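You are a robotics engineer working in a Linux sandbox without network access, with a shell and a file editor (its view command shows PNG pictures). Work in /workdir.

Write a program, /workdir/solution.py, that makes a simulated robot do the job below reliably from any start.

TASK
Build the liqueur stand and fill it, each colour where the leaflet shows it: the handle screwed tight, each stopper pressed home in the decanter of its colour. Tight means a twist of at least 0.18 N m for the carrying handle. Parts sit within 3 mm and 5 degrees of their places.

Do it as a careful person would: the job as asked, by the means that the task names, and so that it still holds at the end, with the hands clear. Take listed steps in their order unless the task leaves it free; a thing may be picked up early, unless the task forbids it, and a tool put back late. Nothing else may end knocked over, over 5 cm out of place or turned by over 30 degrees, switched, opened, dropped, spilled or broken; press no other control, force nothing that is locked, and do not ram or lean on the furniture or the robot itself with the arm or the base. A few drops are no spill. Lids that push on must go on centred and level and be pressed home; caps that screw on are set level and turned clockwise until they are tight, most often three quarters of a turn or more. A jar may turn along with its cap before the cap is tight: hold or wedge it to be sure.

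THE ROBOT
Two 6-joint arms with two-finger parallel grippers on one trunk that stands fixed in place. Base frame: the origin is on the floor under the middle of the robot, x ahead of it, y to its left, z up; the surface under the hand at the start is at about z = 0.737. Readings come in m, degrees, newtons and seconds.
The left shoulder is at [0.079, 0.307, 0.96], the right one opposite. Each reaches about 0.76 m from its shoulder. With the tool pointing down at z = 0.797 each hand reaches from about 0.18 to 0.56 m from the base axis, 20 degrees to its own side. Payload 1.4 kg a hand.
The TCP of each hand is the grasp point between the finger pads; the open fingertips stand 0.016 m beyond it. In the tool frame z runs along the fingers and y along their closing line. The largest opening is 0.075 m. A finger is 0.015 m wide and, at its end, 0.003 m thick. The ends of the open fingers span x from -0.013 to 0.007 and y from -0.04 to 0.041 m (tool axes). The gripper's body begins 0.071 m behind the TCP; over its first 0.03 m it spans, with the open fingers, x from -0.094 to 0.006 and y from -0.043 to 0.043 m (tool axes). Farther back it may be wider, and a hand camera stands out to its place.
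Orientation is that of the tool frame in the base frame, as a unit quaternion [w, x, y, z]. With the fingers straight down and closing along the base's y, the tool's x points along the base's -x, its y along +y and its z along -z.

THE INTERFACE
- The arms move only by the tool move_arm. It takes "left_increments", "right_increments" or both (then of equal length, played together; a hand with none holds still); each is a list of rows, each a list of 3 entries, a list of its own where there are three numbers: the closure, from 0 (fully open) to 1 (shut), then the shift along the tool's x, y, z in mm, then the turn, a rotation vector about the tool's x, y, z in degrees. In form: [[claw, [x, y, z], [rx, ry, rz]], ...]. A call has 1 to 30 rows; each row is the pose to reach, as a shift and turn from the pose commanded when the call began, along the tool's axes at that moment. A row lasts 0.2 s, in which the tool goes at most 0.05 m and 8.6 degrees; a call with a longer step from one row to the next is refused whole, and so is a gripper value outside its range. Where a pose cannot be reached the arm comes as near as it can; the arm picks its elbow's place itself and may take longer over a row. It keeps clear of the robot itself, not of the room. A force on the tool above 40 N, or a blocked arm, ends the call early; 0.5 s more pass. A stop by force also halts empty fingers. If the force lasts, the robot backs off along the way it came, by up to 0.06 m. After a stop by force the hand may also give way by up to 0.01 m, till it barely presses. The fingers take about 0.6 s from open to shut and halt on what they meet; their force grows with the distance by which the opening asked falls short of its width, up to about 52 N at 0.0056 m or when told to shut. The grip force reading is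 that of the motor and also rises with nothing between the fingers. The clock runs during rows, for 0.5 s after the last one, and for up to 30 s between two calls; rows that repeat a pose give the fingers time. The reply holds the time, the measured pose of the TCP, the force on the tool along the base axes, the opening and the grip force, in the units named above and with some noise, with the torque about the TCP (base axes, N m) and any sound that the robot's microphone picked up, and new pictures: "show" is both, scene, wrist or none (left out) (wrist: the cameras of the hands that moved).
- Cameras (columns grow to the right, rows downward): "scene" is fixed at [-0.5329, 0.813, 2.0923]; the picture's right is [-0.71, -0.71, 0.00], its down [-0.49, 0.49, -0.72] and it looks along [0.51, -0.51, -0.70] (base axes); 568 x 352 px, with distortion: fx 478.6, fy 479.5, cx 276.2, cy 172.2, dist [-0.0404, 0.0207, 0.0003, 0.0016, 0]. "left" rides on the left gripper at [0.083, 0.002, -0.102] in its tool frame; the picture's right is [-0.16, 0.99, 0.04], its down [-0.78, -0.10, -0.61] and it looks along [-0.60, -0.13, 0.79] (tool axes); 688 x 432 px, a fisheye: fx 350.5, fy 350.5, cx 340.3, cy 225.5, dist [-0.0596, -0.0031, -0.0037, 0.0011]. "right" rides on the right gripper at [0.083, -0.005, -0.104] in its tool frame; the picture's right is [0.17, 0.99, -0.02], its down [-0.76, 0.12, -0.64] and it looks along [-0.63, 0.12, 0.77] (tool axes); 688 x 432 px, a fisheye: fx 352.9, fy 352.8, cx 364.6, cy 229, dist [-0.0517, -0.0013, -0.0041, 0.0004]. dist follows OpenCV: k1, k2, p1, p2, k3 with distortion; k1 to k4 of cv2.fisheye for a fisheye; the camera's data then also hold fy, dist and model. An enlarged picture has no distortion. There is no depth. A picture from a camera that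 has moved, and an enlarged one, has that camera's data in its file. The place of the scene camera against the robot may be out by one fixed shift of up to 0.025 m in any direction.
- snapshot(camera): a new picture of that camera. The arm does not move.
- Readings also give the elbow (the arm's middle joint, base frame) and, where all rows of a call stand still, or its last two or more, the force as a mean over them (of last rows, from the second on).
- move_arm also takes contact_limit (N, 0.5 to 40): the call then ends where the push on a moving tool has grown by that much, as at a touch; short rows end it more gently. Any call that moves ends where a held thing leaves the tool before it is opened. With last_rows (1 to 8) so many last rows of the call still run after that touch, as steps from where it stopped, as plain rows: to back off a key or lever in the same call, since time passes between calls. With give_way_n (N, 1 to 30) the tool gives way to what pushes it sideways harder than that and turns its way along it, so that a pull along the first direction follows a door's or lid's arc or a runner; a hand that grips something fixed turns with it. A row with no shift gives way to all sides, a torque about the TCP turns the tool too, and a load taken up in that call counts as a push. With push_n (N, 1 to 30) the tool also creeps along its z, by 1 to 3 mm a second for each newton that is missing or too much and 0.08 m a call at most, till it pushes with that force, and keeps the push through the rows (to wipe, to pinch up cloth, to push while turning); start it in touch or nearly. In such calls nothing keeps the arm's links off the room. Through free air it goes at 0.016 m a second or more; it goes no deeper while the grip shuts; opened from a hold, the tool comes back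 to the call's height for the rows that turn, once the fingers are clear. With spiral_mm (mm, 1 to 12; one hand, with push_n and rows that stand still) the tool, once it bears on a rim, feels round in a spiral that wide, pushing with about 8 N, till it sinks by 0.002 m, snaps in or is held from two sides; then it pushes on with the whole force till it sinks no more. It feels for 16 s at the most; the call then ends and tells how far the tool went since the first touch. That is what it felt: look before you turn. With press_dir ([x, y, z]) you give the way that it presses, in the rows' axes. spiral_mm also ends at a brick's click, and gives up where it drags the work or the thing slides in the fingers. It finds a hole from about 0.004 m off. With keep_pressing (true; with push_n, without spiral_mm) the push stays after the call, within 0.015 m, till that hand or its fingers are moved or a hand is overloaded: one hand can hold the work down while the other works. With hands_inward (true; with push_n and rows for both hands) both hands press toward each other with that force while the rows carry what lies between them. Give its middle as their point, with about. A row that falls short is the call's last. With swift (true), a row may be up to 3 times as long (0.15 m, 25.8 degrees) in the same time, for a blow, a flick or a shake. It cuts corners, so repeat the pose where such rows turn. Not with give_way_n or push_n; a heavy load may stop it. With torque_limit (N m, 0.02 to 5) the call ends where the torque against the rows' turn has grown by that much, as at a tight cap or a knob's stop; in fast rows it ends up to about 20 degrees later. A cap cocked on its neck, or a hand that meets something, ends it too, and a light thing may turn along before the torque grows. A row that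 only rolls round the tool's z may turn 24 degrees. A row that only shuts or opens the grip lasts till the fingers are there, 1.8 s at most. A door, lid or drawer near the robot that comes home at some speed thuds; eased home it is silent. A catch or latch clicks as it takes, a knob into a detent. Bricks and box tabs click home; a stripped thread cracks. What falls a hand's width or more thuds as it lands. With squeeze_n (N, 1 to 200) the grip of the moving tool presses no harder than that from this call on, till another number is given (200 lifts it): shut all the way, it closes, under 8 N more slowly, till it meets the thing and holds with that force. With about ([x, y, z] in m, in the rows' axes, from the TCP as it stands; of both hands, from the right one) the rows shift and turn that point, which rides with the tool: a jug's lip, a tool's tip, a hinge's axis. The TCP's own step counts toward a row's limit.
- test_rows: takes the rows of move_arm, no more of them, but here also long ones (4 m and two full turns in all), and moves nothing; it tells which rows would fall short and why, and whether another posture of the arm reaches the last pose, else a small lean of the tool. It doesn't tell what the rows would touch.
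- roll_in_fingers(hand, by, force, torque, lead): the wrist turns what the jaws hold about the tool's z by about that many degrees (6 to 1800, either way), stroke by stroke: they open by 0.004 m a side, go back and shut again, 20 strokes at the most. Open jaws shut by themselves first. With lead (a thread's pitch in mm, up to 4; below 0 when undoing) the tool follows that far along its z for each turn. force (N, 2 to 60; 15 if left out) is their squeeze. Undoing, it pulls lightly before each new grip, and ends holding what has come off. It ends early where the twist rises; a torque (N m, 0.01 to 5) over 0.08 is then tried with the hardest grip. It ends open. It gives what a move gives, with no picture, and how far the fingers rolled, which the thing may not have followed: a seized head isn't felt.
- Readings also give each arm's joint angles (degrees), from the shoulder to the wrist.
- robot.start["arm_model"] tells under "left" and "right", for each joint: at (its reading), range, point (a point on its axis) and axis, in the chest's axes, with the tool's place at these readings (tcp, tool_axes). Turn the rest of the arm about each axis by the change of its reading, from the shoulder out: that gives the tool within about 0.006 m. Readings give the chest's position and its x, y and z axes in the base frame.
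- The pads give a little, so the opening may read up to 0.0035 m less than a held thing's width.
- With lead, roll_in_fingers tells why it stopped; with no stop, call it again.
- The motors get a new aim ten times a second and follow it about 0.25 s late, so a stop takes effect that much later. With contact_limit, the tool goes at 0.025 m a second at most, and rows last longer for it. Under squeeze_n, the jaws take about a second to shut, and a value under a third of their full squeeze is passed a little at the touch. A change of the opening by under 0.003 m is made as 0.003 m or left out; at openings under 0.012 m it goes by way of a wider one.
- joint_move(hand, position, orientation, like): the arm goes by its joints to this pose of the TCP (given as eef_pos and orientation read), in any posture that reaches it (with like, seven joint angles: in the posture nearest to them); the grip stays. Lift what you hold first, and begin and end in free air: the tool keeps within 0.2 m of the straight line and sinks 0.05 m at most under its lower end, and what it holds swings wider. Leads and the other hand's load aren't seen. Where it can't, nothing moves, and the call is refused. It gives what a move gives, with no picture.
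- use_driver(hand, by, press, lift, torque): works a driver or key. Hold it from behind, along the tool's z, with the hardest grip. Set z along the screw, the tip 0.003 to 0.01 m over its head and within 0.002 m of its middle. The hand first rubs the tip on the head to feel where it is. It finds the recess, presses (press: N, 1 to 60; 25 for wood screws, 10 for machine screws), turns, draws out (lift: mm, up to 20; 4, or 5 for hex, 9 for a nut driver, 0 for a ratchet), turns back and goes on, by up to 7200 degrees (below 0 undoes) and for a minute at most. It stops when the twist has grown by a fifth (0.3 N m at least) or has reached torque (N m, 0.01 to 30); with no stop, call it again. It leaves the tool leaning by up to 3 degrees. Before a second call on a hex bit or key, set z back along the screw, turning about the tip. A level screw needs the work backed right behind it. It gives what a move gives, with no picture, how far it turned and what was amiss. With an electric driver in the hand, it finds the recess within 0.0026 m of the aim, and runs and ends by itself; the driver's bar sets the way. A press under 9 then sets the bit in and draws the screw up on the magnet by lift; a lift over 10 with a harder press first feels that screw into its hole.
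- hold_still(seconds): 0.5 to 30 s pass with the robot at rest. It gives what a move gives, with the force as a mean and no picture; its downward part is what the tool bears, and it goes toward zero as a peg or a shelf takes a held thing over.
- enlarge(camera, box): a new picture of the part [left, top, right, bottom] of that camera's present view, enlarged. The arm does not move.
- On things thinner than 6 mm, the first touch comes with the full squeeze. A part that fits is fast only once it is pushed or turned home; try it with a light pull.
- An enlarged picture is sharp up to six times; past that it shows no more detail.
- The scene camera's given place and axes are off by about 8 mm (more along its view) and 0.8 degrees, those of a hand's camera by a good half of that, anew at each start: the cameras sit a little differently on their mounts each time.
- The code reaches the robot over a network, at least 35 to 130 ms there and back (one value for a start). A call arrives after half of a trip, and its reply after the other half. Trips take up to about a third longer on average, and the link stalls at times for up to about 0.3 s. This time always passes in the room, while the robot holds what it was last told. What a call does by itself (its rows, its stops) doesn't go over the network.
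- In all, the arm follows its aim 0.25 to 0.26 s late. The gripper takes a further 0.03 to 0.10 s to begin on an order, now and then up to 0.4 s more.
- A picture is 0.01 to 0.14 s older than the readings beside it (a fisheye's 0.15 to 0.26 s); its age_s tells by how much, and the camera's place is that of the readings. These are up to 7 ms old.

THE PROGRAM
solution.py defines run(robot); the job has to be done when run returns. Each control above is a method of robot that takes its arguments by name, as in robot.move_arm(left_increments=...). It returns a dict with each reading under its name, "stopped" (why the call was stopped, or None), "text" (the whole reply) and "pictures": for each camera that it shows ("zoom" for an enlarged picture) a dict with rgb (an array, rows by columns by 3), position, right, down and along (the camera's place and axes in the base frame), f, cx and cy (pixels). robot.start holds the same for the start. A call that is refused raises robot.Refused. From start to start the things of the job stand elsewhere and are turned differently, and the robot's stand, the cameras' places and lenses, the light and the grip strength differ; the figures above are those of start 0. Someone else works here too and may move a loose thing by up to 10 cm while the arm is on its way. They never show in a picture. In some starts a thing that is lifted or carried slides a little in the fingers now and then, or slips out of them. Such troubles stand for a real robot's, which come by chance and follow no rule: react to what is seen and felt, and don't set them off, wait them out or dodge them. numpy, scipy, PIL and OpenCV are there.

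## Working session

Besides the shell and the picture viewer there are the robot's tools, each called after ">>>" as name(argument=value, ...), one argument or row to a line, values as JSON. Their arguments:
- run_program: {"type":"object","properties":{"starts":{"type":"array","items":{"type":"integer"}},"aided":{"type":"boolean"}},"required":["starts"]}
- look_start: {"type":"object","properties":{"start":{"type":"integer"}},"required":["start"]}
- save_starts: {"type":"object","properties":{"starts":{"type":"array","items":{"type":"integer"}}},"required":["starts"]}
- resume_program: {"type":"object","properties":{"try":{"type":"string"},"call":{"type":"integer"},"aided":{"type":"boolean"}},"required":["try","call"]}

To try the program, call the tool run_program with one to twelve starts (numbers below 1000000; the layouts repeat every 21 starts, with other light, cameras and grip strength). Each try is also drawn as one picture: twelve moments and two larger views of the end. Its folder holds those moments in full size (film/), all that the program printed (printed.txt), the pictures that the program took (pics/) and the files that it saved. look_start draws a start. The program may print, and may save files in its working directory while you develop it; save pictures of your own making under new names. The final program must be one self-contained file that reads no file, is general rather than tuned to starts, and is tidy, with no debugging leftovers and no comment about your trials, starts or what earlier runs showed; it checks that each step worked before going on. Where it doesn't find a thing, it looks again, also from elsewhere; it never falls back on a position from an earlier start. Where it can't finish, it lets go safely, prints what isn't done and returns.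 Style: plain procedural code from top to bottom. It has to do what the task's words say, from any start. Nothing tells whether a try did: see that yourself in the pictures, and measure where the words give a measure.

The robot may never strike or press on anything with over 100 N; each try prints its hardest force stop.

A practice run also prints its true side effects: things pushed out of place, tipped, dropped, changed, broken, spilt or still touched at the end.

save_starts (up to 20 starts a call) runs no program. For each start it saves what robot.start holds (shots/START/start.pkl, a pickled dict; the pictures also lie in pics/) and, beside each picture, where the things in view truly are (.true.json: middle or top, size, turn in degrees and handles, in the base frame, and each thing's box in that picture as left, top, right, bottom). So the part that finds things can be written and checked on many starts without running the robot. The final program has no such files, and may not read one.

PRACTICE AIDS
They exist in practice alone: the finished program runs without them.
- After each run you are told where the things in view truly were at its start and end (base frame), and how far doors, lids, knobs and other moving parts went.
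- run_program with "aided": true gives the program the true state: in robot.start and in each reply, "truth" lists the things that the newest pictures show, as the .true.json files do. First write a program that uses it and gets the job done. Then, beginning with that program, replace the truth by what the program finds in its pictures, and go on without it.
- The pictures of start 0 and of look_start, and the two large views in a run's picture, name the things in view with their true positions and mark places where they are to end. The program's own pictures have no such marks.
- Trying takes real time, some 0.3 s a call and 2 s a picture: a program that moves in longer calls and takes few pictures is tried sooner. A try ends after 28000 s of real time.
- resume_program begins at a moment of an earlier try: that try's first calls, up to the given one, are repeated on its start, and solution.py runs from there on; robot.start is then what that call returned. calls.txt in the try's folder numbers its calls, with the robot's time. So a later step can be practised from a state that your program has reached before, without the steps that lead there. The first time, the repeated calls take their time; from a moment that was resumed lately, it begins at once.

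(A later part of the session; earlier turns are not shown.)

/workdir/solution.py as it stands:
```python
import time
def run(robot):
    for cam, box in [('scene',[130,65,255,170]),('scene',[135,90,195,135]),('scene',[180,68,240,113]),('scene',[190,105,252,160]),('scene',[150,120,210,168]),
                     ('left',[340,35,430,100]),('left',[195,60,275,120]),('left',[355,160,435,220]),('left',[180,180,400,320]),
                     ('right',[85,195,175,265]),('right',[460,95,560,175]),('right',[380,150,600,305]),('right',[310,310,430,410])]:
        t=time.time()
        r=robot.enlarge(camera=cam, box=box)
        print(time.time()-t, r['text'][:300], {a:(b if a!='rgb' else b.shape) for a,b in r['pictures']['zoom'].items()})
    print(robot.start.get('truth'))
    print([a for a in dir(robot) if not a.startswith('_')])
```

View /workdir/v/a.png

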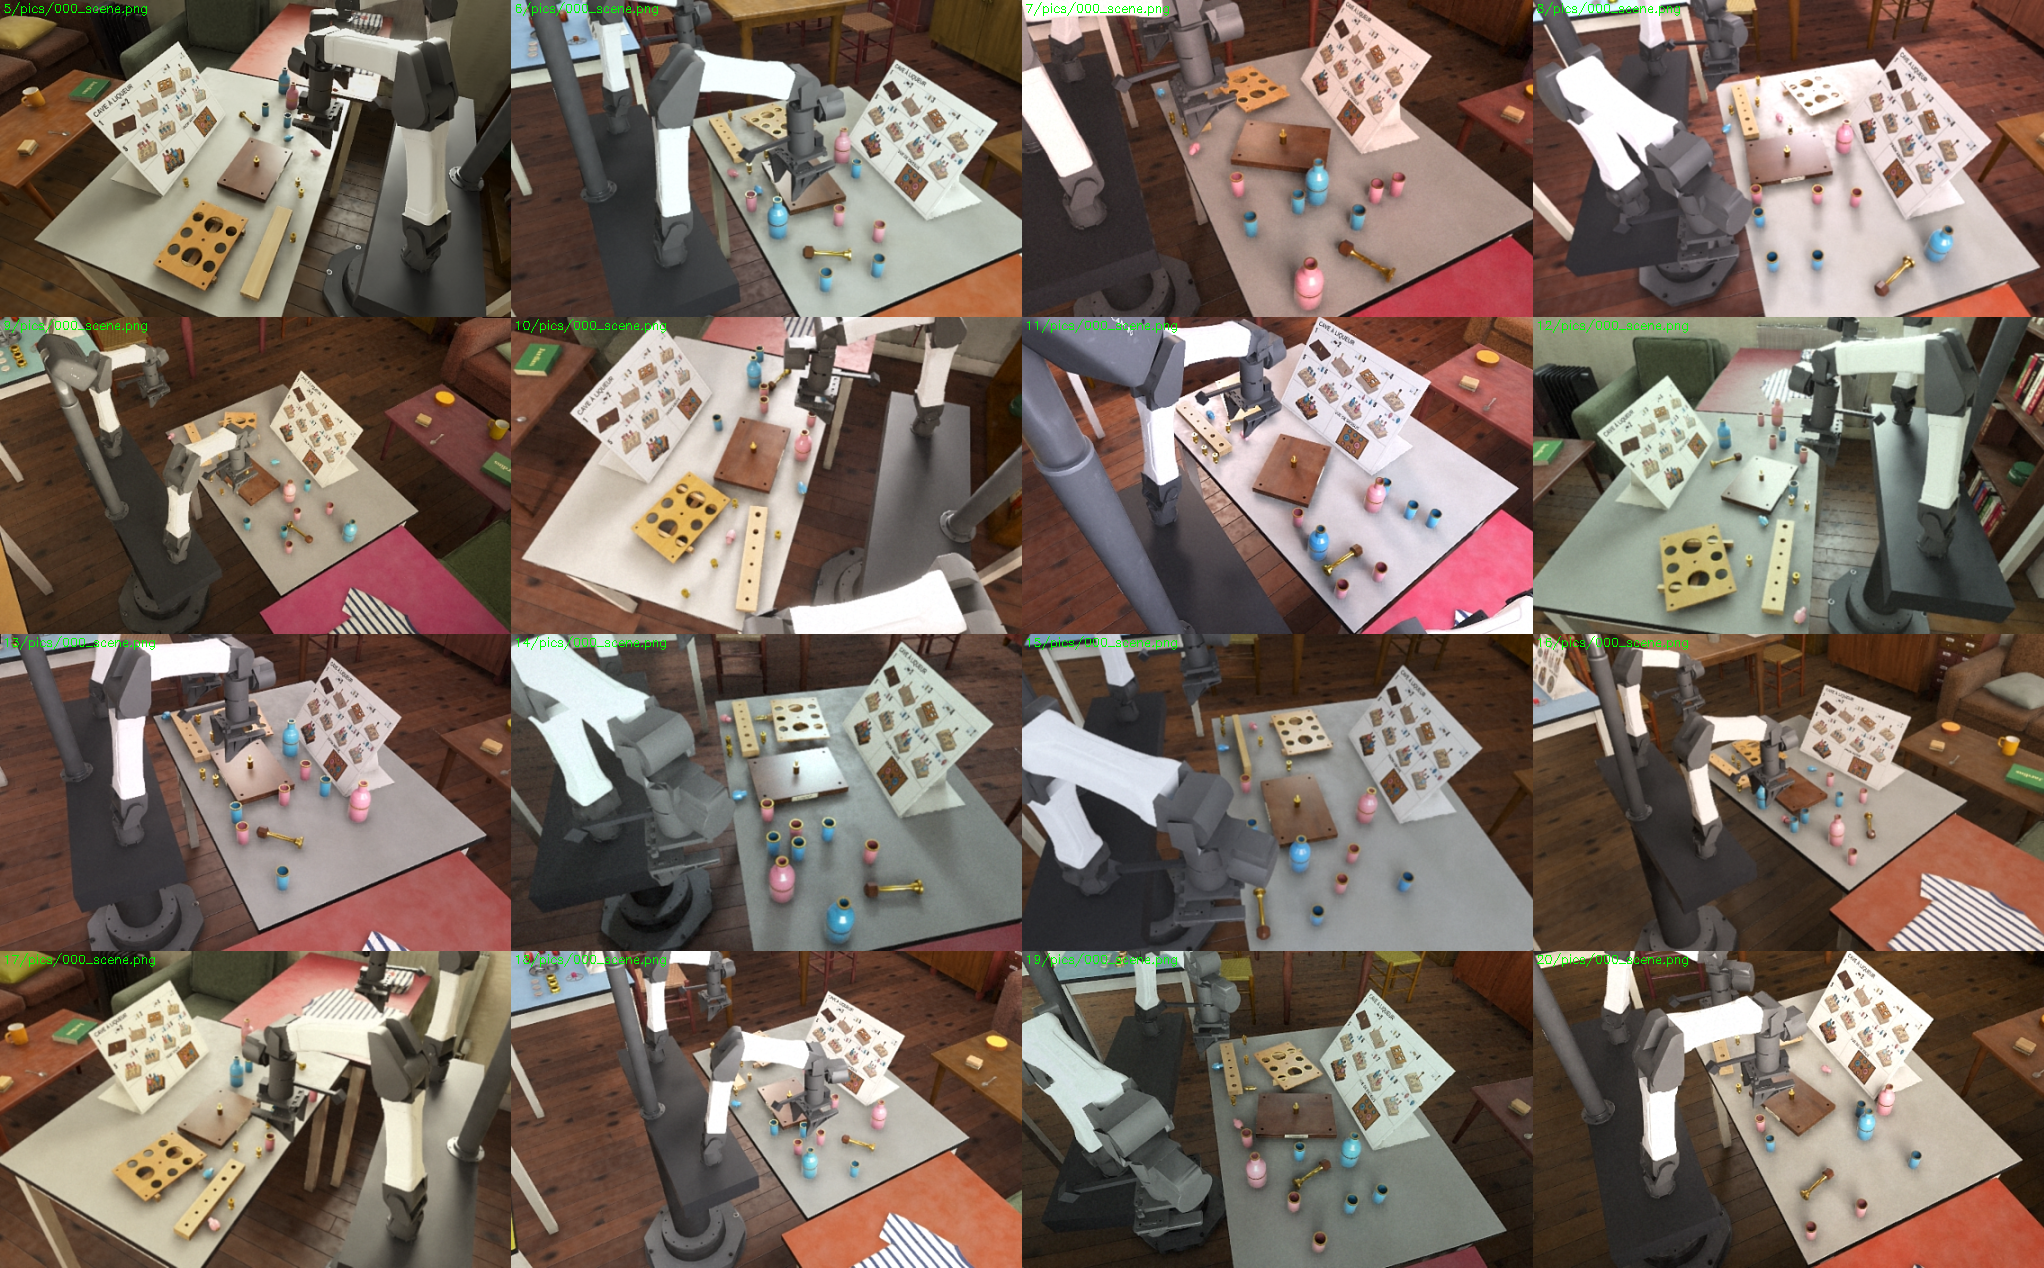

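```bash
cd /workdir; cat > dev/kin0.py <<'E'
import pickle, json, numpy as np, cv2
from scipy.spatial.transform import Rotation as Ro
from scipy.optimize import least_squares
np.set_printoptions(precision=4,suppress=True,linewidth=200)
def fk(m,q):
    R=np.eye(3);t=np.zeros(3);pts=[];axs=[]
    for i in range(7):
        p=np.array(m['point'][i]);a=np.array(m['axis'][i])
        pts.append(R@p+t);axs.append(R@a)
        if i==2: continue
        Ri=Ro.from_rotvec(a/np.linalg.norm(a)*np.radians(q[i]-m['at'][i])).as_matrix()
        t=t+R@(p-Ri@p);R=R@Ri
    return np.array(pts),np.array(axs),R@np.array(m['tcp'])+t,R@np.array(m['tool_axes']).T
for h in ['left','right']:
    A=[]
    for i in range(21):
        s=pickle.load(open(f'shots/{i}/start.pkl','rb'))
        A.append(fk(s['arm_model'][h],[0,0,0,90,0,90,0]))
    for k in range(4): print(h,np.mean([a[k] for a in A],0),np.std([a[k] for a in A],0).max())
def proj(c,P,R,t):
    X=(P-t)@R
    if c['model']=='fisheye':
        r=np.hypot(X[:,0],X[:,1]);th=np.arctan2(r,X[:,2]);k=c['dist']
        d=th*(1+k[0]*th**2+k[1]*th**4+k[2]*th**6+k[3]*th**8)
        return np.c_[c['f']*d*X[:,0]/r+c['cx'],c['fy']*d*X[:,1]/r+c['cy']]
for i in range(21):
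    s=pickle.load(open(f'shots/{i}/start.pkl','rb'))
    for h in ['left','right']:
        c=s['pictures'][h];R=np.c_[c['right'],c['down'],c['along']];t=c['position']
        T=[x for x in json.load(open(f'shots/{i}/pics/000_{h}.true.json'))['things'] if 'box' in x and x['name'] in('brass pillar','opaline glass','stopper')]
        if len(T)<6: continue
        P=np.array([x['centre'] for x in T]);U=np.array([[(x['box'][0]+x['box'][2])/2,(x['box'][1]+x['box'][3])/2] for x in T])
        tcp=np.array(s[h+'_eef_pos'])
        def f(x):
            D=Ro.from_rotvec(x[:3]).as_matrix()
            return (proj(c,P,D@R,tcp+D@(t-tcp)+x[3:])-U).ravel()
        r=least_squares(f,np.zeros(6),loss='soft_l1')
        print(i,h,len(T),np.degrees(r.x[:3]).round(1),(r.x[3:]*1000).round(0),np.median(abs(r.fun)).round(2),np.array(s[h+'_joint angles']))
E
python3 dev/kin0.py
```

```text
left [[ 0.06    0.3    -0.0409]
 [ 0.08    0.3    -0.    ]
 [ 0.08    0.3    -0.    ]
 [ 0.08    0.3     0.264 ]
 [ 0.325   0.3     0.324 ]
 [ 0.399   0.3     0.3635]
 [ 0.4343  0.3     0.324 ]] 4.764494246566725e-05
left [[ 0.  0. -1.]
 [-0.  1.  0.]
 [ 0.  0.  0.]
 [-0.  1. -0.]
 [-0.  1. -0.]
 [ 0. -0.  1.]
 [-1. -0.  0.]] 8.749198647109548e-05
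left [0.5653 0.3    0.28  ] 6.156231296496124e-05
left [[ 0. -0.  1.]
 [ 0.  1.  0.]
 [-1.  0. -0.]] 8.749198647109548e-05
right [[ 0.06   -0.3    -0.0409]
 [ 0.08   -0.3     0.    ]
 [ 0.08   -0.3     0.    ]
 [ 0.08   -0.3     0.264 ]
 [ 0.325  -0.3     0.324 ]
 [ 0.399  -0.3     0.3635]
 [ 0.4343 -0.3     0.324 ]] 5.454860473642128e-05
right [[ 0.  0.  1.]
 [ 0.  1.  0.]
 [ 0.  0.  0.]
 [ 0.  1.  0.]
 [ 0.  1. -0.]
 [-0. -0. -1.]
 [ 1. -0. -0.]] 8.592798657129328e-05
right [ 0.5653 -0.3     0.28  ] 4.9938713529677694e-05
right [[-0.  0.  1.]
 [ 0.  1. -0.]
 [-1.  0. -0.]] 8.592798657129346e-05
0 left 11 [-2.3 -0.8 -0.5] [  3.  -7. -10.] 0.25 [-20.5   5.9   0.  103.3  70.7  90.5 -20.3]
0 right 10 [-1.3  2.4  3. ] [-2. -6. -6.] 0.19 [ 9.9  5.1  0.  95.9 78.9 89.8  9.9]
1 left 8 [ 3.6  0.2 -5.2] [ 6. -2. -6.] 0.29 [25.5  6.3  0.  94.  79.7 89.9 25.4]
2 left 10 [0.6 0.4 1.4] [-4.  2. -4.] 0.3 [49.3 27.6  0.  73.2 79.1 90.1 49.2]
2 right 9 [-0.6 -0.6  1.6] [-5.  1. -3.] 0.34 [ 0.5 -5.5  0.  99.5 86.1 89.8  0.4]
3 left 11 [-2.9 -3.1 -1.2] [-1. -8. -9.] 0.53 [29.6 13.3  0.  91.4 75.7 89.8 29.5]
3 right 10 [-1.  -2.1 -0.2] [  1.  -4. -11.] 0.41 [-30.5   4.9   0.  101.3  73.7  90.3 -30.3]
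4 left 11 [ 0.8 -0.   2.9] [ 7. -2. -8.] 0.42 [32.2 17.8  0.  86.7 75.4 89.7 32. ]
4 right 11 [-0.6 -2.8 -2.5] [-1. -1. -2.] 0.6 [-39.3   3.5   0.  103.9  72.   90.4 -39.1]
5 left 9 [ 1.3  4.  -0.2] [  7.   7. -11.] 0.2 [34.5 21.9  0.  81.5 76.3 89.7 34.4]
5 right 11 [-1.9  3.5  1.2] [-0. -7. -2.] 0.21 [18.7 16.9  0.  88.1 74.5 89.7 18.5]
6 left 10 [-1.6 -1.2 -0.5] [ 2. -1.  5.] 0.3 [-19.4   5.8   0.  103.   71.   90.5 -19.3]
6 right 10 [-0.8 -3.4  2.4] [-2. -5.  1.] 0.53 [-1.9  9.7  0.  98.2 72.3 89.8 -2. ]
7 left 11 [3.1 0.8 0.1] [-7.  8.  3.] 0.27 [44.2 17.9  0.  76.7 85.3 89.7 44. ]
7 right 10 [ 0.3 -4.8 -0.4] [ 7.  5. -4.] 0.29 [  6.4   0.7   0.  100.1  79.6  89.9   6.3]
8 left 10 [ 1.2 -2.5 -3.9] [ 4. -4. -9.] 0.33 [44.5 18.   0.  85.9 76.  90.2 44.4]
8 right 9 [-1.7 -3.1 -1. ] [ 3. -7. -9.] 0.29 [-41.9   3.9   0.  102.9  72.9  90.5 -41.7]
9 left 10 [ 1.3 -0.  -0.7] [ 2.  3. -5.] 0.37 [-22.4   5.7   0.  103.3  70.9  90.4 -22.2]
9 right 9 [ 0.8 -0.1  2.8] [7. 1. 2.] 0.61 [17.3 15.1  0.  91.5 73.3 89.8 17.2]
10 left 10 [-0.7 -1.5  5.6] [1. 4. 5.] 0.3 [-25.7   5.2   0.   97.2  77.3  90.5 -25.5]
10 right 9 [ 1.2 -1.1  2.2] [ 5.  6. -9.] 0.53 [16.  13.2  0.  94.5 72.2 89.8 15.9]
11 left 9 [ 2.6 -0.9  1. ] [ 2.  2. -3.] 0.4 [-15.2  11.8   0.   95.9  72.3  90.3 -15.3]
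11 right 7 [ 2.9 -0.5 -3.4] [-1. -6.  8.] 1.1 [ -8.7   6.9   0.  102.4  70.7  90.5  -8.6]
12 left 11 [ 0.1 -3.6 -2.4] [ 1. -3. -8.] 0.32 [30.4 14.7  0.  90.3 75.  89.9 30.3]
12 right 7 [ 0.  -0.7 -4.3] [-7. -3.  3.] 0.27 [-38.    3.8   0.  103.2  72.7  90.4 -37.8]
13 left 9 [ 1.5  3.8 -0.9] [ 3.  9. -5.] 0.51 [32.8 18.8  0.  85.3 75.7 89.7 32.6]
13 right 11 [-0.2 -0.   3.3] [-5. -1.  0.] 0.38 [14.1 10.6  0.  89.8 79.5 89.8 14. ]
14 left 10 [ 1.  -1.4 -2.3] [ 5.  0. -6.] 0.43 [-14.6   6.2   0.   99.6  74.2  90.5 -14.4]
14 right 11 [ 3.2  0.4 -1.4] [ 7. 12. -4.] 0.29 [-52.9   2.5   0.   98.   79.1  90.4 -52.9]
15 left 11 [ 1.4 -4.4  2.3] [-1. -6. -2.] 0.54 [24.2  4.2  0.  95.8 80.1 89.9 24.1]
15 right 10 [ 2.9  2.7 -3.2] [ 5.  8. -4.] 0.18 [-29.4   5.4   0.   95.   79.5  90.5 -29.3]
16 left 11 [ 0.6 -2.2 -1.1] [ 2.  5. -1.] 0.53 [-18.2   5.9   0.  102.5  71.4  90.4 -18. ]
16 right 11 [ 1.6 -2.8  0.5] [-2. -2.  4.] 0.32 [  4.3  -1.7   0.  110.2  71.6  89.9   4.3]
17 left 11 [ 0.3 -0.3  1.1] [-1.  3.  4.] 0.26 [17.3 15.2  0.  92.6 72.1 89.7 17.2]
17 right 10 [-3.  -1.3 -0.7] [-20.  -7.   7.] 0.77 [-30.4   5.1   0.   96.5  78.2  90.5 -30.2]
18 left 11 [-0.8  3.6  0.2] [ 5. -4. -5.] 0.57 [-14.6   6.5   0.  102.7  71.   90.4 -14.5]
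18 right 9 [-1.5 -1.4  1.4] [ 2. -9. -8.] 0.36 [-16.7  12.4   0.   94.7  72.9  89.9 -16.8]
19 left 10 [ 1.8  3.  -1.5] [ 6. 13. -1.] 0.39 [45.1 19.1  0.  84.8 75.9 90.1 44.9]
19 right 10 [ 1.4 -0.2  4.2] [ 15.  -0. -13.] 0.3 [-43.8   3.8   0.   96.8  79.1  90.4 -43.6]
20 left 10 [-0.3  0.4  1.8] [-1. -0.  1.] 0.27 [34.  21.1  0.  83.8 75.1 90.1 33.9]
20 right 10 [ 0.8  1.3 -4.1] [ 7. -5. -4.] 0.37 [15.2 12.1  0.  88.8 79.  89.8 15. ]
```

```bash
cd /workdir; cat > dev/k.py <<'E'
import time, pickle
import numpy as np, cv2
from scipy.spatial.transform import Rotation
np.set_printoptions(precision=4,suppress=True,linewidth=200)
SIDE={'left':1,'right':-1}
R0=np.array([[0,0,1.],[0,1,0],[-1,0,0]])
TOOL=np.array([0.044,0,0.1663])
UP,FORE,FA=0.264,np.hypot(.245,.06),np.arctan2(.06,.245)
def rot(v): return Rotation.from_rotvec(v).as_matrix()
def rv(R): return Rotation.from_matrix(R).as_rotvec()
def rx(a): return rot([a,0,0])
def ry(a): return rot([0,a,0])
def rz(a): return rot([0,0,a])
def pose(p,R):
    T=np.eye(4);T[:3,:3]=R;T[:3,3]=p;return T
def fk(h,q):
    R=rz(q[0]);p=np.array([.06,.3*SIDE[h],.96])+R@[.02,0,0]
    R=R@ry(q[1]);p=p+R@[0,0,.264]
    R=R@ry(q[2]);p=p+R@[.245,0,.06]
    R=R@ry(q[3]);p=p+R@[.074,0,0]
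    R=R@rz(q[4])@rx(q[5])@R0
    return pose(p+R@TOOL,R)
def ik(h,T):
    R=T[:3,:3];W=T[:3,3]-R@TOOL-[.06,.3*SIDE[h],.96]
    a=np.arctan2(W[1],W[0]);M=rz(-a)@R@R0.T
    b=np.arcsin(np.clip(M[1,0],-1,1));ph=np.arctan2(-M[2,0],M[0,0]);r=np.arctan2(-M[1,2],M[1,1])
    x=np.hypot(W[0],W[1])-.02-.074*np.cos(ph);z=W[2]+.074*np.sin(ph);d=np.hypot(x,z)
    if d>UP+FORE-1e-3 or d<.15: return None
    bend=np.arccos((d*d-UP*UP-FORE*FORE)/(2*UP*FORE))
    s=np.arctan2(x,z)-np.arctan2(FORE*np.sin(bend),UP+FORE*np.cos(bend));e=bend+FA-np.pi/2
    q=np.array([a,s,e,ph-s-e,b,r])
    return q if (abs(np.degrees(q))<[110,85,83,85,75,114]).all() else None
def joints(r,h):
    j=np.radians(r[h+'_joint angles']);s=SIDE[h]
    return np.array([-s*j[0],j[1],j[3]-np.pi/2,j[4],s*(j[5]-np.pi/2),-s*j[6]])
def readpose(r,h):
    q=list(r[h+'_orientation']);return pose(r[h+'_eef_pos'],Rotation.from_quat(q[1:]+q[:1]).as_matrix())
def proj(c,P,T=None):
    if T is None: T=campose(c)
    X=(np.atleast_2d(P)-T[:3,3])@T[:3,:3]
    m=c.get('model')
    if m=='fisheye':
        r=np.hypot(X[:,0],X[:,1]);th=np.arctan2(r,X[:,2]);k=c['dist']
        d=th*(1+k[0]*th**2+k[1]*th**4+k[2]*th**6+k[3]*th**8)/r
    else:
        d=1/X[:,2]
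        if m=='radial':
            r2=(X[:,0]**2+X[:,1]**2)*d*d;d=d*(1+c['dist'][0]*r2+c['dist'][1]*r2*r2)
    return np.c_[c['f']*d*X[:,0]+c['cx'],c.get('fy',c['f'])*d*X[:,1]+c['cy']]
def campose(c):
    R=Rotation.from_matrix(np.c_[c['right'],c['down'],c['along']]).as_matrix()
    return pose(c['position'],R)
S={}
def init(robot):
    S['robot']=robot;S['r']=robot.start;S['log']=[]
    for h in SIDE:
        S[h]={'cmd':readpose(robot.start,h),'claw':0.}
        if h in robot.start.get('pictures',{}):
            S[h]['cam']=robot.start['pictures'][h]
            S[h]['mount']=np.linalg.inv(S[h]['cmd'])@campose(S[h]['cam'])
def send(h,Ts,claws=None,**kw):
    for k in range(0,len(Ts),30):
        inv=np.linalg.inv(S[h]['cmd']);rows=[]
        for i,T in enumerate(Ts[k:k+30]):
            D=inv@T;rows.append([float(S[h]['claw'] if claws is None else claws[k+i]),(D[:3,3]*1000).tolist(),np.degrees(rv(D[:3,:3])).tolist()])
        t=time.time()
        r=S['r']=S['robot'].move_arm(**{h+'_increments':rows},**kw)
        S['dt']=time.time()-t
        S[h]['cmd']=T
        if r['stopped']: print('STOP',r['text']);S[h]['cmd']=readpose(r,h);break
    if claws is not None: S[h]['claw']=claws[-1]
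    return r
def jmove(h,q,hold=2,**kw):
    q0=ik(h,S[h]['cmd'])
    if q0 is None: q0=joints(S['r'],h)
    for n in range(2,200):
        u=np.arange(n+1)/n;u=u*u*(3-2*u)
        Ts=[fk(h,q0+(q-q0)*t) for t in u]
        if all(np.linalg.norm(a[:3,3]-b[:3,3])<.045 and np.linalg.norm(rv(a[:3,:3].T@b[:3,:3]))<np.radians(7.5) for a,b in zip(Ts,Ts[1:])): break
    return send(h,Ts[1:]+Ts[-1:]*hold,**kw)
def lmove(h,T,n,hold=0,**kw):
    A=S[h]['cmd'];w=rv(A[:3,:3].T@T[:3,:3])
    Ts=[pose(A[:3,3]+(T[:3,3]-A[:3,3])*t,A[:3,:3]@rot(w*t)) for t in np.arange(1,n+1)/n]
    return send(h,Ts+Ts[-1:]*hold,**kw)
def zoom(cam,P,rad):
    if cam=='scene': c=S['robot'].start['pictures']['scene'];T=campose(c)
    else: c=S[cam]['cam'];T=readpose(S['r'],cam)@S[cam]['mount']
    u=proj(c,P,T)[0];k=c['f']*rad/np.linalg.norm(P-T[:3,3]);H,W=c['rgb'].shape[:2]
    box=[int(max(0,u[0]-k)),int(max(0,u[1]-k)),int(min(W,u[0]+k)),int(min(H,u[1]+k))]
    return S['robot'].enlarge(camera=cam,box=box)
E
cat > dev/e1.py <<'E'
def run(robot):
    init(robot)
    rng=np.random.default_rng(1)
    base=[t for t in robot.start['truth'] if 'base' in t['name']][0]
    B=np.array(base['centre']);B[2]-=.012
    park={h:np.radians([45*SIDE[h],-10,0,70,0,0]) for h in SIDE}
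    for h in SIDE: jmove(h,park[h])
    t=time.time();robot.snapshot(camera='scene');print('scene',time.time()-t)
    data=[]
    for h in SIDE:
        Q=[]
        while len(Q)<36:
            d=rng.normal(size=3);d[2]=-abs(d[2]);d/=np.linalg.norm(d)
            if d[2]>-.45: continue
            C=B-d*rng.uniform(.28,.55)
            v=np.array([-np.tan(np.radians(rng.uniform(14,20))),rng.uniform(-.4,.4),1]);v/=np.linalg.norm(v)
            R=rot(d*rng.uniform(-3.14,3.14))@Rotation.align_vectors([d],[v])[0].as_matrix()
            T=pose(C-R@S[h]['mount'][:3,3],R);q=ik(h,T)
            if q is None or T[2,3]<.93 or T[0,3]>B[0]+.03 or T[0,3]<.28 or C[0]<.24 or C[0]>B[0]+.03 or q[2]<-1.0: continue
            Q.append(q)
        cur=park[h];O=[]
        while Q:
            i=int(np.argmin([np.abs(q-cur).sum() for q in Q]));cur=Q.pop(i);O.append(cur)
        for q in O:
            r=jmove(h,q);dt=S['dt']
            E=np.linalg.inv(S[h]['cmd'])@readpose(r,h)
            t=time.time();f=robot.snapshot(camera=h);t1=time.time()
            z=zoom(h,B,.17);t2=time.time()
            print(h,r['clock'],np.degrees(q).round(0),np.degrees(joints(r,h)-q).round(2),((readpose(r,h)[:3,3]-S[h]['cmd'][:3,3])*1000).round(1),r[h+'_wrist_force'],r[h+'_torque'],round(dt,2),round(t1-t,2),round(t2-t1,2))
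            data.append({'h':h,'q':q,'r':r,'f':f['pictures'][h],'z':z['pictures']['zoom']})
            if len(data)%6==0:
                try: zoom('scene',(readpose(r,h)@[0,0,-.1,1])[:3],.16)
                except robot.Refused as e: print(e)
        jmove(h,park[h])
    print({k:v for k,v in f.items() if k!='pictures'}, f['pictures'][h].keys())
    print({k:v for k,v in z.items() if k!='pictures'})
    print(r)
    pickle.dump((robot.start,data),open('data.pkl','wb'))
E
cat dev/k.py dev/e1.py > solution.py; df -h /workdir
```

```text
Filesystem      Size  Used Avail Use% Mounted on
/dev/vda        252G  1.5G   80G   2% /
```

>>> run_program(
  starts=[0,5,13],
  aided=true,
)

```text
start 0: the program ran to its end; ended at 230 s after 234 calls; force stops 0; side effects: none; picture: runs/004_start0/film.png
truly, at the start (base frame, m): liqueur stand base middle [0.467, -0.036, 0.771], turned -89.0 degrees; brass pillar middle [0.402, 0.407, 0.761], turned -72.0 degrees; brass pillar middle [0.289, 0.084, 0.761], turned 51.0 degrees; brass pillar middle [0.328, 0.021, 0.761], turned -171.0 degrees; brass pillar middle [0.307, -0.105, 0.761], turned -133.0 degrees; gallery plate middle [0.509, 0.263, 0.76], turned 103.0 degrees; opaline glass middle [0.408, -0.342, 0.765], turned 113.0 degrees; opaline glass middle [0.365, -0.295, 0.765], turned 34.0 degrees; opaline glass middle [0.621, -0.451, 0.765], turned -155.0 degrees; opaline glass middle [0.332, -0.371, 0.765], turned -56.0 degrees; opaline glass middle [0.613, -0.141, 0.765], turned 146.0 degrees; opaline glass middle [0.32, -0.063, 0.765], turned -49.0 degrees; opaline decanter middle [0.699, -0.434, 0.796], turned 141.0 degrees; opaline decanter middle [0.598, -0.034, 0.796], turned 175.0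 degrees; carrying handle middle [0.571, -0.555, 0.753], turned -87.0 degrees; stopper middle [0.283, 0.41, 0.75], turned -74.0 degrees
truly, at the end (base frame, m): liqueur stand base middle [0.467, -0.036, 0.771], turned -89.0 degrees; brass pillar middle [0.402, 0.407, 0.761], turned -72.0 degrees; brass pillar middle [0.289, 0.084, 0.761], turned 51.0 degrees; brass pillar middle [0.328, 0.021, 0.761], turned -171.0 degrees; brass pillar middle [0.307, -0.105, 0.761], turned -133.0 degrees; gallery plate middle [0.509, 0.263, 0.76], turned 103.0 degrees; opaline glass middle [0.408, -0.342, 0.765], turned 113.0 degrees; opaline glass middle [0.365, -0.295, 0.765], turned 34.0 degrees; opaline glass middle [0.621, -0.451, 0.765], turned -155.0 degrees; opaline glass middle [0.332, -0.371, 0.765], turned -56.0 degrees; opaline glass middle [0.613, -0.141, 0.765], turned 146.0 degrees; opaline glass middle [0.32, -0.063, 0.765], turned -49.0 degrees; opaline decanter middle [0.699, -0.434, 0.796], turned 141.0 degrees; opaline decanter middle [0.598, -0.034, 0.796], turned 175.0 degrees; carrying handle middle [0.571, -0.555, 0.753], turned -87.0 degrees; stopper middle [0.283, 0.41, 0.75], turned -74.0 degrees
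tool's z of": [190.0, -50.0], 'chest position': [-0.0, 0.0, 0.9599], 'chest axes': [[1.0, 0.0, 0.0], [0.0, 1.0, 0.0], [0.0, 0.0, 1.0]], 'truth': [{'name': 'liqueur stand base', 'centre': [0.467, -0.036, 0.771], 'size': [0.243, 0.173, 0.067], 'yaw': -89.0, 'tilt': 0, 'foot_top_z': [0.737, 0.804]}, {'name': 'brass pillar', 'centre': [0.402, 0.407, 0.761], 'size': [0.016, 0.016, 0.048], 'yaw': -72.0, 'tilt': 0, 'foot_top_z': [0.737, 0.785]}, {'name': 'brass pillar', 'centre': [0.289, 0.084, 0.761], 'size': [0.016, 0.016, 0.048], 'yaw': 51.0, 'tilt': 0, 'foot_top_z': [0.737, 0.785]}, {'name': 'brass pillar', 'centre': [0.328, 0.021, 0.761], 'size': [0.016, 0.016, 0.048], 'yaw': -171.0, 'tilt': 0, 'foot_top_z': [0.737, 0.785]}, {'name': 'brass pillar', 'centre': [0.307, -0.105, 0.761], 'size': [0.016, 0.016, 0.048], 'yaw': -133.0, 'tilt': 0, 'foot_top_z': [0.737, 0.785]}, {'name': 'gallery plate', 'centre': [0.509, 0.263, 0.76], 'size': [0.229, 0.161, 0.005], 'yaw': 103.0, 'tilt': 0, 'foot_top_z': [0.758, 0.763]}, {'name': 'opaline glass', 'centre': [0.408, -0.342, 0.765], 'size': [0.03, 0.03, 0.056], 'yaw': 113.0, 'tilt': 0, 'foot_top_z': [0.737, 0.793]}, {'name': 'opaline glass', 'centre': [0.365, -0.295, 0.765], 'size': [0.03, 0.03, 0.056], 'yaw': 34.0, 'tilt': 0, 'foot_top_z': [0.737, 0.793]}, {'name': 'opaline glass', 'centre': [0.621, -0.451, 0.765], 'size': [0.03, 0.03, 0.056], 'yaw': -155.0, 'tilt': 0, 'foot_top_z': [0.737, 0.793]}, {'name': 'opaline glass', 'centre': [0.332, -0.371, 0.765], 'size': [0.03, 0.03, 0.056], 'yaw': -56.0, 'tilt': 0, 'foot_top_z': [0.737, 0.793]}, {'name': 'opaline glass', 'centre': [0.613, -0.141, 0.765], 'size': [0.03, 0.03, 0.056], 'yaw': 146.0, 'tilt': 0, 'foot_top_z': [0.737, 0.793]}, {'name': 'opaline glass', 'centre': [0.32, -0.063,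 0.765], 'size': [0.03, 0.03, 0.056], 'yaw': -49.0, 'tilt': 0, 'foot_top_z': [0.737, 0.793]}, {'name': 'opaline decanter', 'centre': [0.699, -0.434, 0.796], 'size': [0.052, 0.052, 0.117], 'yaw': 141.0, 'tilt': 0, 'foot_top_z': [0.737, 0.855]}, {'name': 'opaline decanter', 'centre': [0.598, -0.034, 0.796], 'size': [0.052, 0.052, 0.117], 'yaw': 175.0, 'tilt': 0, 'foot_top_z': [0.737, 0.855]}, {'name': 'carrying handle', 'centre': [0.571, -0.555, 0.753], 'size': [0.032, 0.032, 0.118], 'yaw': -87.0, 'tilt': 90, 'foot_top_z': [0.737, 0.769]}, {'name': 'stopper', 'centre': [0.283, 0.41, 0.75], 'size': [0.025, 0.025, 0.038], 'yaw': -74.0, 'tilt': 90, 'foot_top_z': [0.737, 0.762]}], 'pictures': {}}

start 5: the program ran to its end; ended at 223 s after 234 calls; force stops 0; side effects: none; picture: runs/004_start5/film.png
truly, at the start (base frame, m): liqueur stand base middle [0.545, 0.107, 0.775], turned -91.0 degrees; brass pillar middle [0.397, 0.122, 0.766], turned -39.0 degrees; brass pillar middle [0.714, 0.262, 0.766], turned 167.0 degrees; brass pillar middle [0.373, 0.159, 0.766], turned -9.0 degrees; brass pillar middle [0.344, 0.311, 0.766], turned 110.0 degrees; gallery plate middle [0.559, 0.413, 0.766], turned -92.0 degrees; opaline glass middle [0.51, -0.39, 0.769], turned -160.0 degrees; opaline glass middle [0.47, -0.166, 0.769], turned 41.0 degrees; opaline glass middle [0.414, -0.382, 0.769], turned 71.0 degrees; opaline glass middle [0.533, -0.145, 0.769], turned -1.0 degrees; opaline glass middle [0.637, -0.176, 0.769], turned 96.0 degrees; opaline glass middle [0.467, -0.271, 0.769], turned 134.0 degrees; opaline decanter middle [0.561, -0.27, 0.799], turned -154.0 degrees; opaline decanter middle [0.63, -0.36, 0.799], turned 6.0 degrees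; carrying handle middle [0.668, -0.099, 0.758], turned 149.0 degrees; stopper middle [0.388, -0.04, 0.755], turned -13.0 degrees
truly, at the end (base frame, m): liqueur stand base middle [0.545, 0.107, 0.775], turned -91.0 degrees; brass pillar middle [0.397, 0.122, 0.766], turned -39.0 degrees; brass pillar middle [0.714, 0.262, 0.766], turned 167.0 degrees; brass pillar middle [0.373, 0.159, 0.766], turned -9.0 degrees; brass pillar middle [0.344, 0.311, 0.766], turned 110.0 degrees; gallery plate middle [0.559, 0.413, 0.766], turned -92.0 degrees; opaline glass middle [0.51, -0.39, 0.769], turned -160.0 degrees; opaline glass middle [0.47, -0.166, 0.769], turned 41.0 degrees; opaline glass middle [0.414, -0.382, 0.769], turned 71.0 degrees; opaline glass middle [0.533, -0.145, 0.769], turned -1.0 degrees; opaline glass middle [0.637, -0.176, 0.769], turned 96.0 degrees; opaline glass middle [0.467, -0.271, 0.769], turned 134.0 degrees; opaline decanter middle [0.561, -0.27, 0.799], turned -154.0 degrees; opaline decanter middle [0.63, -0.36, 0.799], turned 6.0 degrees; carrying handle middle [0.668, -0.099, 0.758], turned 149.0 degrees; stopper middle [0.388, -0.04, 0.755], turned -13.0 degrees
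ool's z of": [30.0, -30.0], 'chest position': [0.0001, -0.0001, 0.9599], 'chest axes': [[1.0, 0.0, 0.0], [0.0, 1.0, 0.0], [0.0, 0.0, 1.0]], 'truth': [{'name': 'liqueur stand base', 'centre': [0.545, 0.107, 0.775], 'size': [0.232, 0.166, 0.064], 'yaw': -91.0, 'tilt': 0, 'foot_top_z': [0.743, 0.807]}, {'name': 'brass pillar', 'centre': [0.397, 0.122, 0.766], 'size': [0.015, 0.015, 0.046], 'yaw': -39.0, 'tilt': 0, 'foot_top_z': [0.743, 0.788]}, {'name': 'brass pillar', 'centre': [0.714, 0.262, 0.766], 'size': [0.015, 0.015, 0.046], 'yaw': 167.0, 'tilt': 0, 'foot_top_z': [0.743, 0.788]}, {'name': 'brass pillar', 'centre': [0.373, 0.159, 0.766], 'size': [0.015, 0.015, 0.046], 'yaw': -9.0, 'tilt': 0, 'foot_top_z': [0.743, 0.788]}, {'name': 'brass pillar', 'centre': [0.344, 0.311, 0.766], 'size': [0.015, 0.015, 0.046], 'yaw': 110.0, 'tilt': 0, 'foot_top_z': [0.743, 0.788]}, {'name': 'gallery plate', 'centre': [0.559, 0.413, 0.766], 'size': [0.219, 0.154, 0.005], 'yaw': -92.0, 'tilt': 0, 'foot_top_z': [0.764, 0.768]}, {'name': 'opaline glass', 'centre': [0.51, -0.39, 0.769], 'size': [0.029, 0.029, 0.053], 'yaw': -160.0, 'tilt': 0, 'foot_top_z': [0.743, 0.796]}, {'name': 'opaline glass', 'centre': [0.47, -0.166, 0.769], 'size': [0.029, 0.029, 0.053], 'yaw': 41.0, 'tilt': 0, 'foot_top_z': [0.743, 0.796]}, {'name': 'opaline glass', 'centre': [0.414, -0.382, 0.769], 'size': [0.029, 0.029, 0.053], 'yaw': 71.0, 'tilt': 0, 'foot_top_z': [0.743, 0.796]}, {'name': 'opaline glass', 'centre': [0.533, -0.145, 0.769], 'size': [0.029, 0.029, 0.053], 'yaw': -1.0, 'tilt': 0, 'foot_top_z': [0.743, 0.796]}, {'name': 'opaline glass', 'centre': [0.637, -0.176, 0.769], 'size': [0.029, 0.029, 0.053], 'yaw': 96.0, 'tilt': 0, 'foot_top_z': [0.743, 0.796]}, {'name': 'opaline glass', 'centre': [0.467, -0.271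, 0.769], 'size': [0.029, 0.029, 0.053], 'yaw': 134.0, 'tilt': 0, 'foot_top_z': [0.743, 0.796]}, {'name': 'opaline decanter', 'centre': [0.561, -0.27, 0.799], 'size': [0.05, 0.05, 0.112], 'yaw': -154.0, 'tilt': 0, 'foot_top_z': [0.743, 0.855]}, {'name': 'opaline decanter', 'centre': [0.63, -0.36, 0.799], 'size': [0.05, 0.05, 0.112], 'yaw': 6.0, 'tilt': 0, 'foot_top_z': [0.743, 0.855]}, {'name': 'carrying handle', 'centre': [0.668, -0.099, 0.758], 'size': [0.03, 0.03, 0.113], 'yaw': 149.0, 'tilt': 90, 'foot_top_z': [0.743, 0.773]}, {'name': 'stopper', 'centre': [0.388, -0.04, 0.755], 'size': [0.024, 0.024, 0.036], 'yaw': -13.0, 'tilt': 90, 'foot_top_z': [0.743, 0.767]}], 'pictures': {}}

start 13: the program ran to its end; ended at 219 s after 235 calls; force stops 0; side effects: none; picture: runs/004_start13/film.png
truly, at the start (base frame, m): liqueur stand base middle [0.459, -0.052, 0.779], turned -87.0 degrees; brass pillar middle [0.378, 0.288, 0.769], turned -135.0 degrees; brass pillar middle [0.337, -0.077, 0.769], turned -4.0 degrees; brass pillar middle [0.395, 0.157, 0.769], turned 170.0 degrees; brass pillar middle [0.307, -0.031, 0.769], turned -115.0 degrees; gallery plate middle [0.524, 0.226, 0.767], turned 85.0 degrees; opaline glass middle [0.505, -0.221, 0.773], turned -74.0 degrees; opaline glass middle [0.34, -0.32, 0.773], turned -25.0 degrees; opaline glass middle [0.613, -0.139, 0.773], turned -25.0 degrees; opaline glass middle [0.636, -0.229, 0.773], turned 162.0 degrees; opaline glass middle [0.382, -0.495, 0.773], turned 99.0 degrees; opaline glass middle [0.349, -0.24, 0.773], turned 75.0 degrees; opaline decanter middle [0.681, -0.35, 0.807], turned -149.0 degrees; opaline decanter middle [0.624, 0.003, 0.807], turned -97.0 degrees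; carrying handle middle [0.433, -0.356, 0.76], turned 138.0 degrees; stopper middle [0.381, 0.317, 0.755], turned -33.0 degrees
truly, at the end (base frame, m): liqueur stand base middle [0.459, -0.052, 0.779], turned -87.0 degrees; brass pillar middle [0.378, 0.288, 0.769], turned -135.0 degrees; brass pillar middle [0.337, -0.077, 0.769], turned -4.0 degrees; brass pillar middle [0.395, 0.157, 0.769], turned 170.0 degrees; brass pillar middle [0.307, -0.031, 0.769], turned -115.0 degrees; gallery plate middle [0.524, 0.226, 0.767], turned 85.0 degrees; opaline glass middle [0.505, -0.221, 0.773], turned -74.0 degrees; opaline glass middle [0.34, -0.32, 0.773], turned -25.0 degrees; opaline glass middle [0.613, -0.139, 0.773], turned -25.0 degrees; opaline glass middle [0.636, -0.229, 0.773], turned 162.0 degrees; opaline glass middle [0.382, -0.495, 0.773], turned 99.0 degrees; opaline glass middle [0.349, -0.24, 0.773], turned 75.0 degrees; opaline decanter middle [0.681, -0.35, 0.807], turned -149.0 degrees; opaline decanter middle [0.624, 0.003, 0.807], turned -97.0 degrees; carrying handle middle [0.433, -0.356, 0.76], turned 138.0 degrees; stopper middle [0.381, 0.317, 0.755], turned -33.0 degrees
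l's z of": [160.0, -80.0], 'chest position': [-0.0, 0.0001, 0.9599], 'chest axes': [[1.0, 0.0, 0.0], [0.0, 1.0, 0.0], [0.0, 0.0, 1.0]], 'truth': [{'name': 'liqueur stand base', 'centre': [0.459, -0.052, 0.779], 'size': [0.264, 0.188, 0.072], 'yaw': -87.0, 'tilt': 0, 'foot_top_z': [0.743, 0.815]}, {'name': 'brass pillar', 'centre': [0.378, 0.288, 0.769], 'size': [0.017, 0.017, 0.052], 'yaw': -135.0, 'tilt': 0, 'foot_top_z': [0.743, 0.795]}, {'name': 'brass pillar', 'centre': [0.337, -0.077, 0.769], 'size': [0.017, 0.017, 0.052], 'yaw': -4.0, 'tilt': 0, 'foot_top_z': [0.743, 0.795]}, {'name': 'brass pillar', 'centre': [0.395, 0.157, 0.769], 'size': [0.017, 0.017, 0.052], 'yaw': 170.0, 'tilt': 0, 'foot_top_z': [0.743, 0.795]}, {'name': 'brass pillar', 'centre': [0.307, -0.031, 0.769], 'size': [0.017, 0.017, 0.052], 'yaw': -115.0, 'tilt': 0, 'foot_top_z': [0.743, 0.795]}, {'name': 'gallery plate', 'centre': [0.524, 0.226, 0.767], 'size': [0.248, 0.175, 0.005], 'yaw': 85.0, 'tilt': 0, 'foot_top_z': [0.764, 0.77]}, {'name': 'opaline glass', 'centre': [0.505, -0.221, 0.773], 'size': [0.032, 0.032, 0.06], 'yaw': -74.0, 'tilt': 0, 'foot_top_z': [0.743, 0.803]}, {'name': 'opaline glass', 'centre': [0.34, -0.32, 0.773], 'size': [0.032, 0.032, 0.06], 'yaw': -25.0, 'tilt': 0, 'foot_top_z': [0.743, 0.803]}, {'name': 'opaline glass', 'centre': [0.613, -0.139, 0.773], 'size': [0.032, 0.032, 0.06], 'yaw': -25.0, 'tilt': 0, 'foot_top_z': [0.743, 0.803]}, {'name': 'opaline glass', 'centre': [0.636, -0.229, 0.773], 'size': [0.032, 0.032, 0.06], 'yaw': 162.0, 'tilt': 0, 'foot_top_z': [0.743, 0.803]}, {'name': 'opaline glass', 'centre': [0.382, -0.495, 0.773], 'size': [0.032, 0.032, 0.06], 'yaw': 99.0, 'tilt': 0, 'foot_top_z': [0.743, 0.803]}, {'name': 'opaline glass', 'centre': [0.349, -0.24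, 0.773], 'size': [0.032, 0.032, 0.06], 'yaw': 75.0, 'tilt': 0, 'foot_top_z': [0.743, 0.803]}, {'name': 'opaline decanter', 'centre': [0.681, -0.35, 0.807], 'size': [0.056, 0.056, 0.127], 'yaw': -149.0, 'tilt': 0, 'foot_top_z': [0.743, 0.87]}, {'name': 'opaline decanter', 'centre': [0.624, 0.003, 0.807], 'size': [0.056, 0.056, 0.127], 'yaw': -97.0, 'tilt': 0, 'foot_top_z': [0.743, 0.87]}, {'name': 'carrying handle', 'centre': [0.433, -0.356, 0.76], 'size': [0.035, 0.035, 0.129], 'yaw': 138.0, 'tilt': 90, 'foot_top_z': [0.743, 0.777]}, {'name': 'stopper', 'centre': [0.381, 0.317, 0.755], 'size': [0.027, 0.027, 0.041], 'yaw': -33.0, 'tilt': 90, 'foot_top_z': [0.738, 0.773]}], 'pictures': {}}
```

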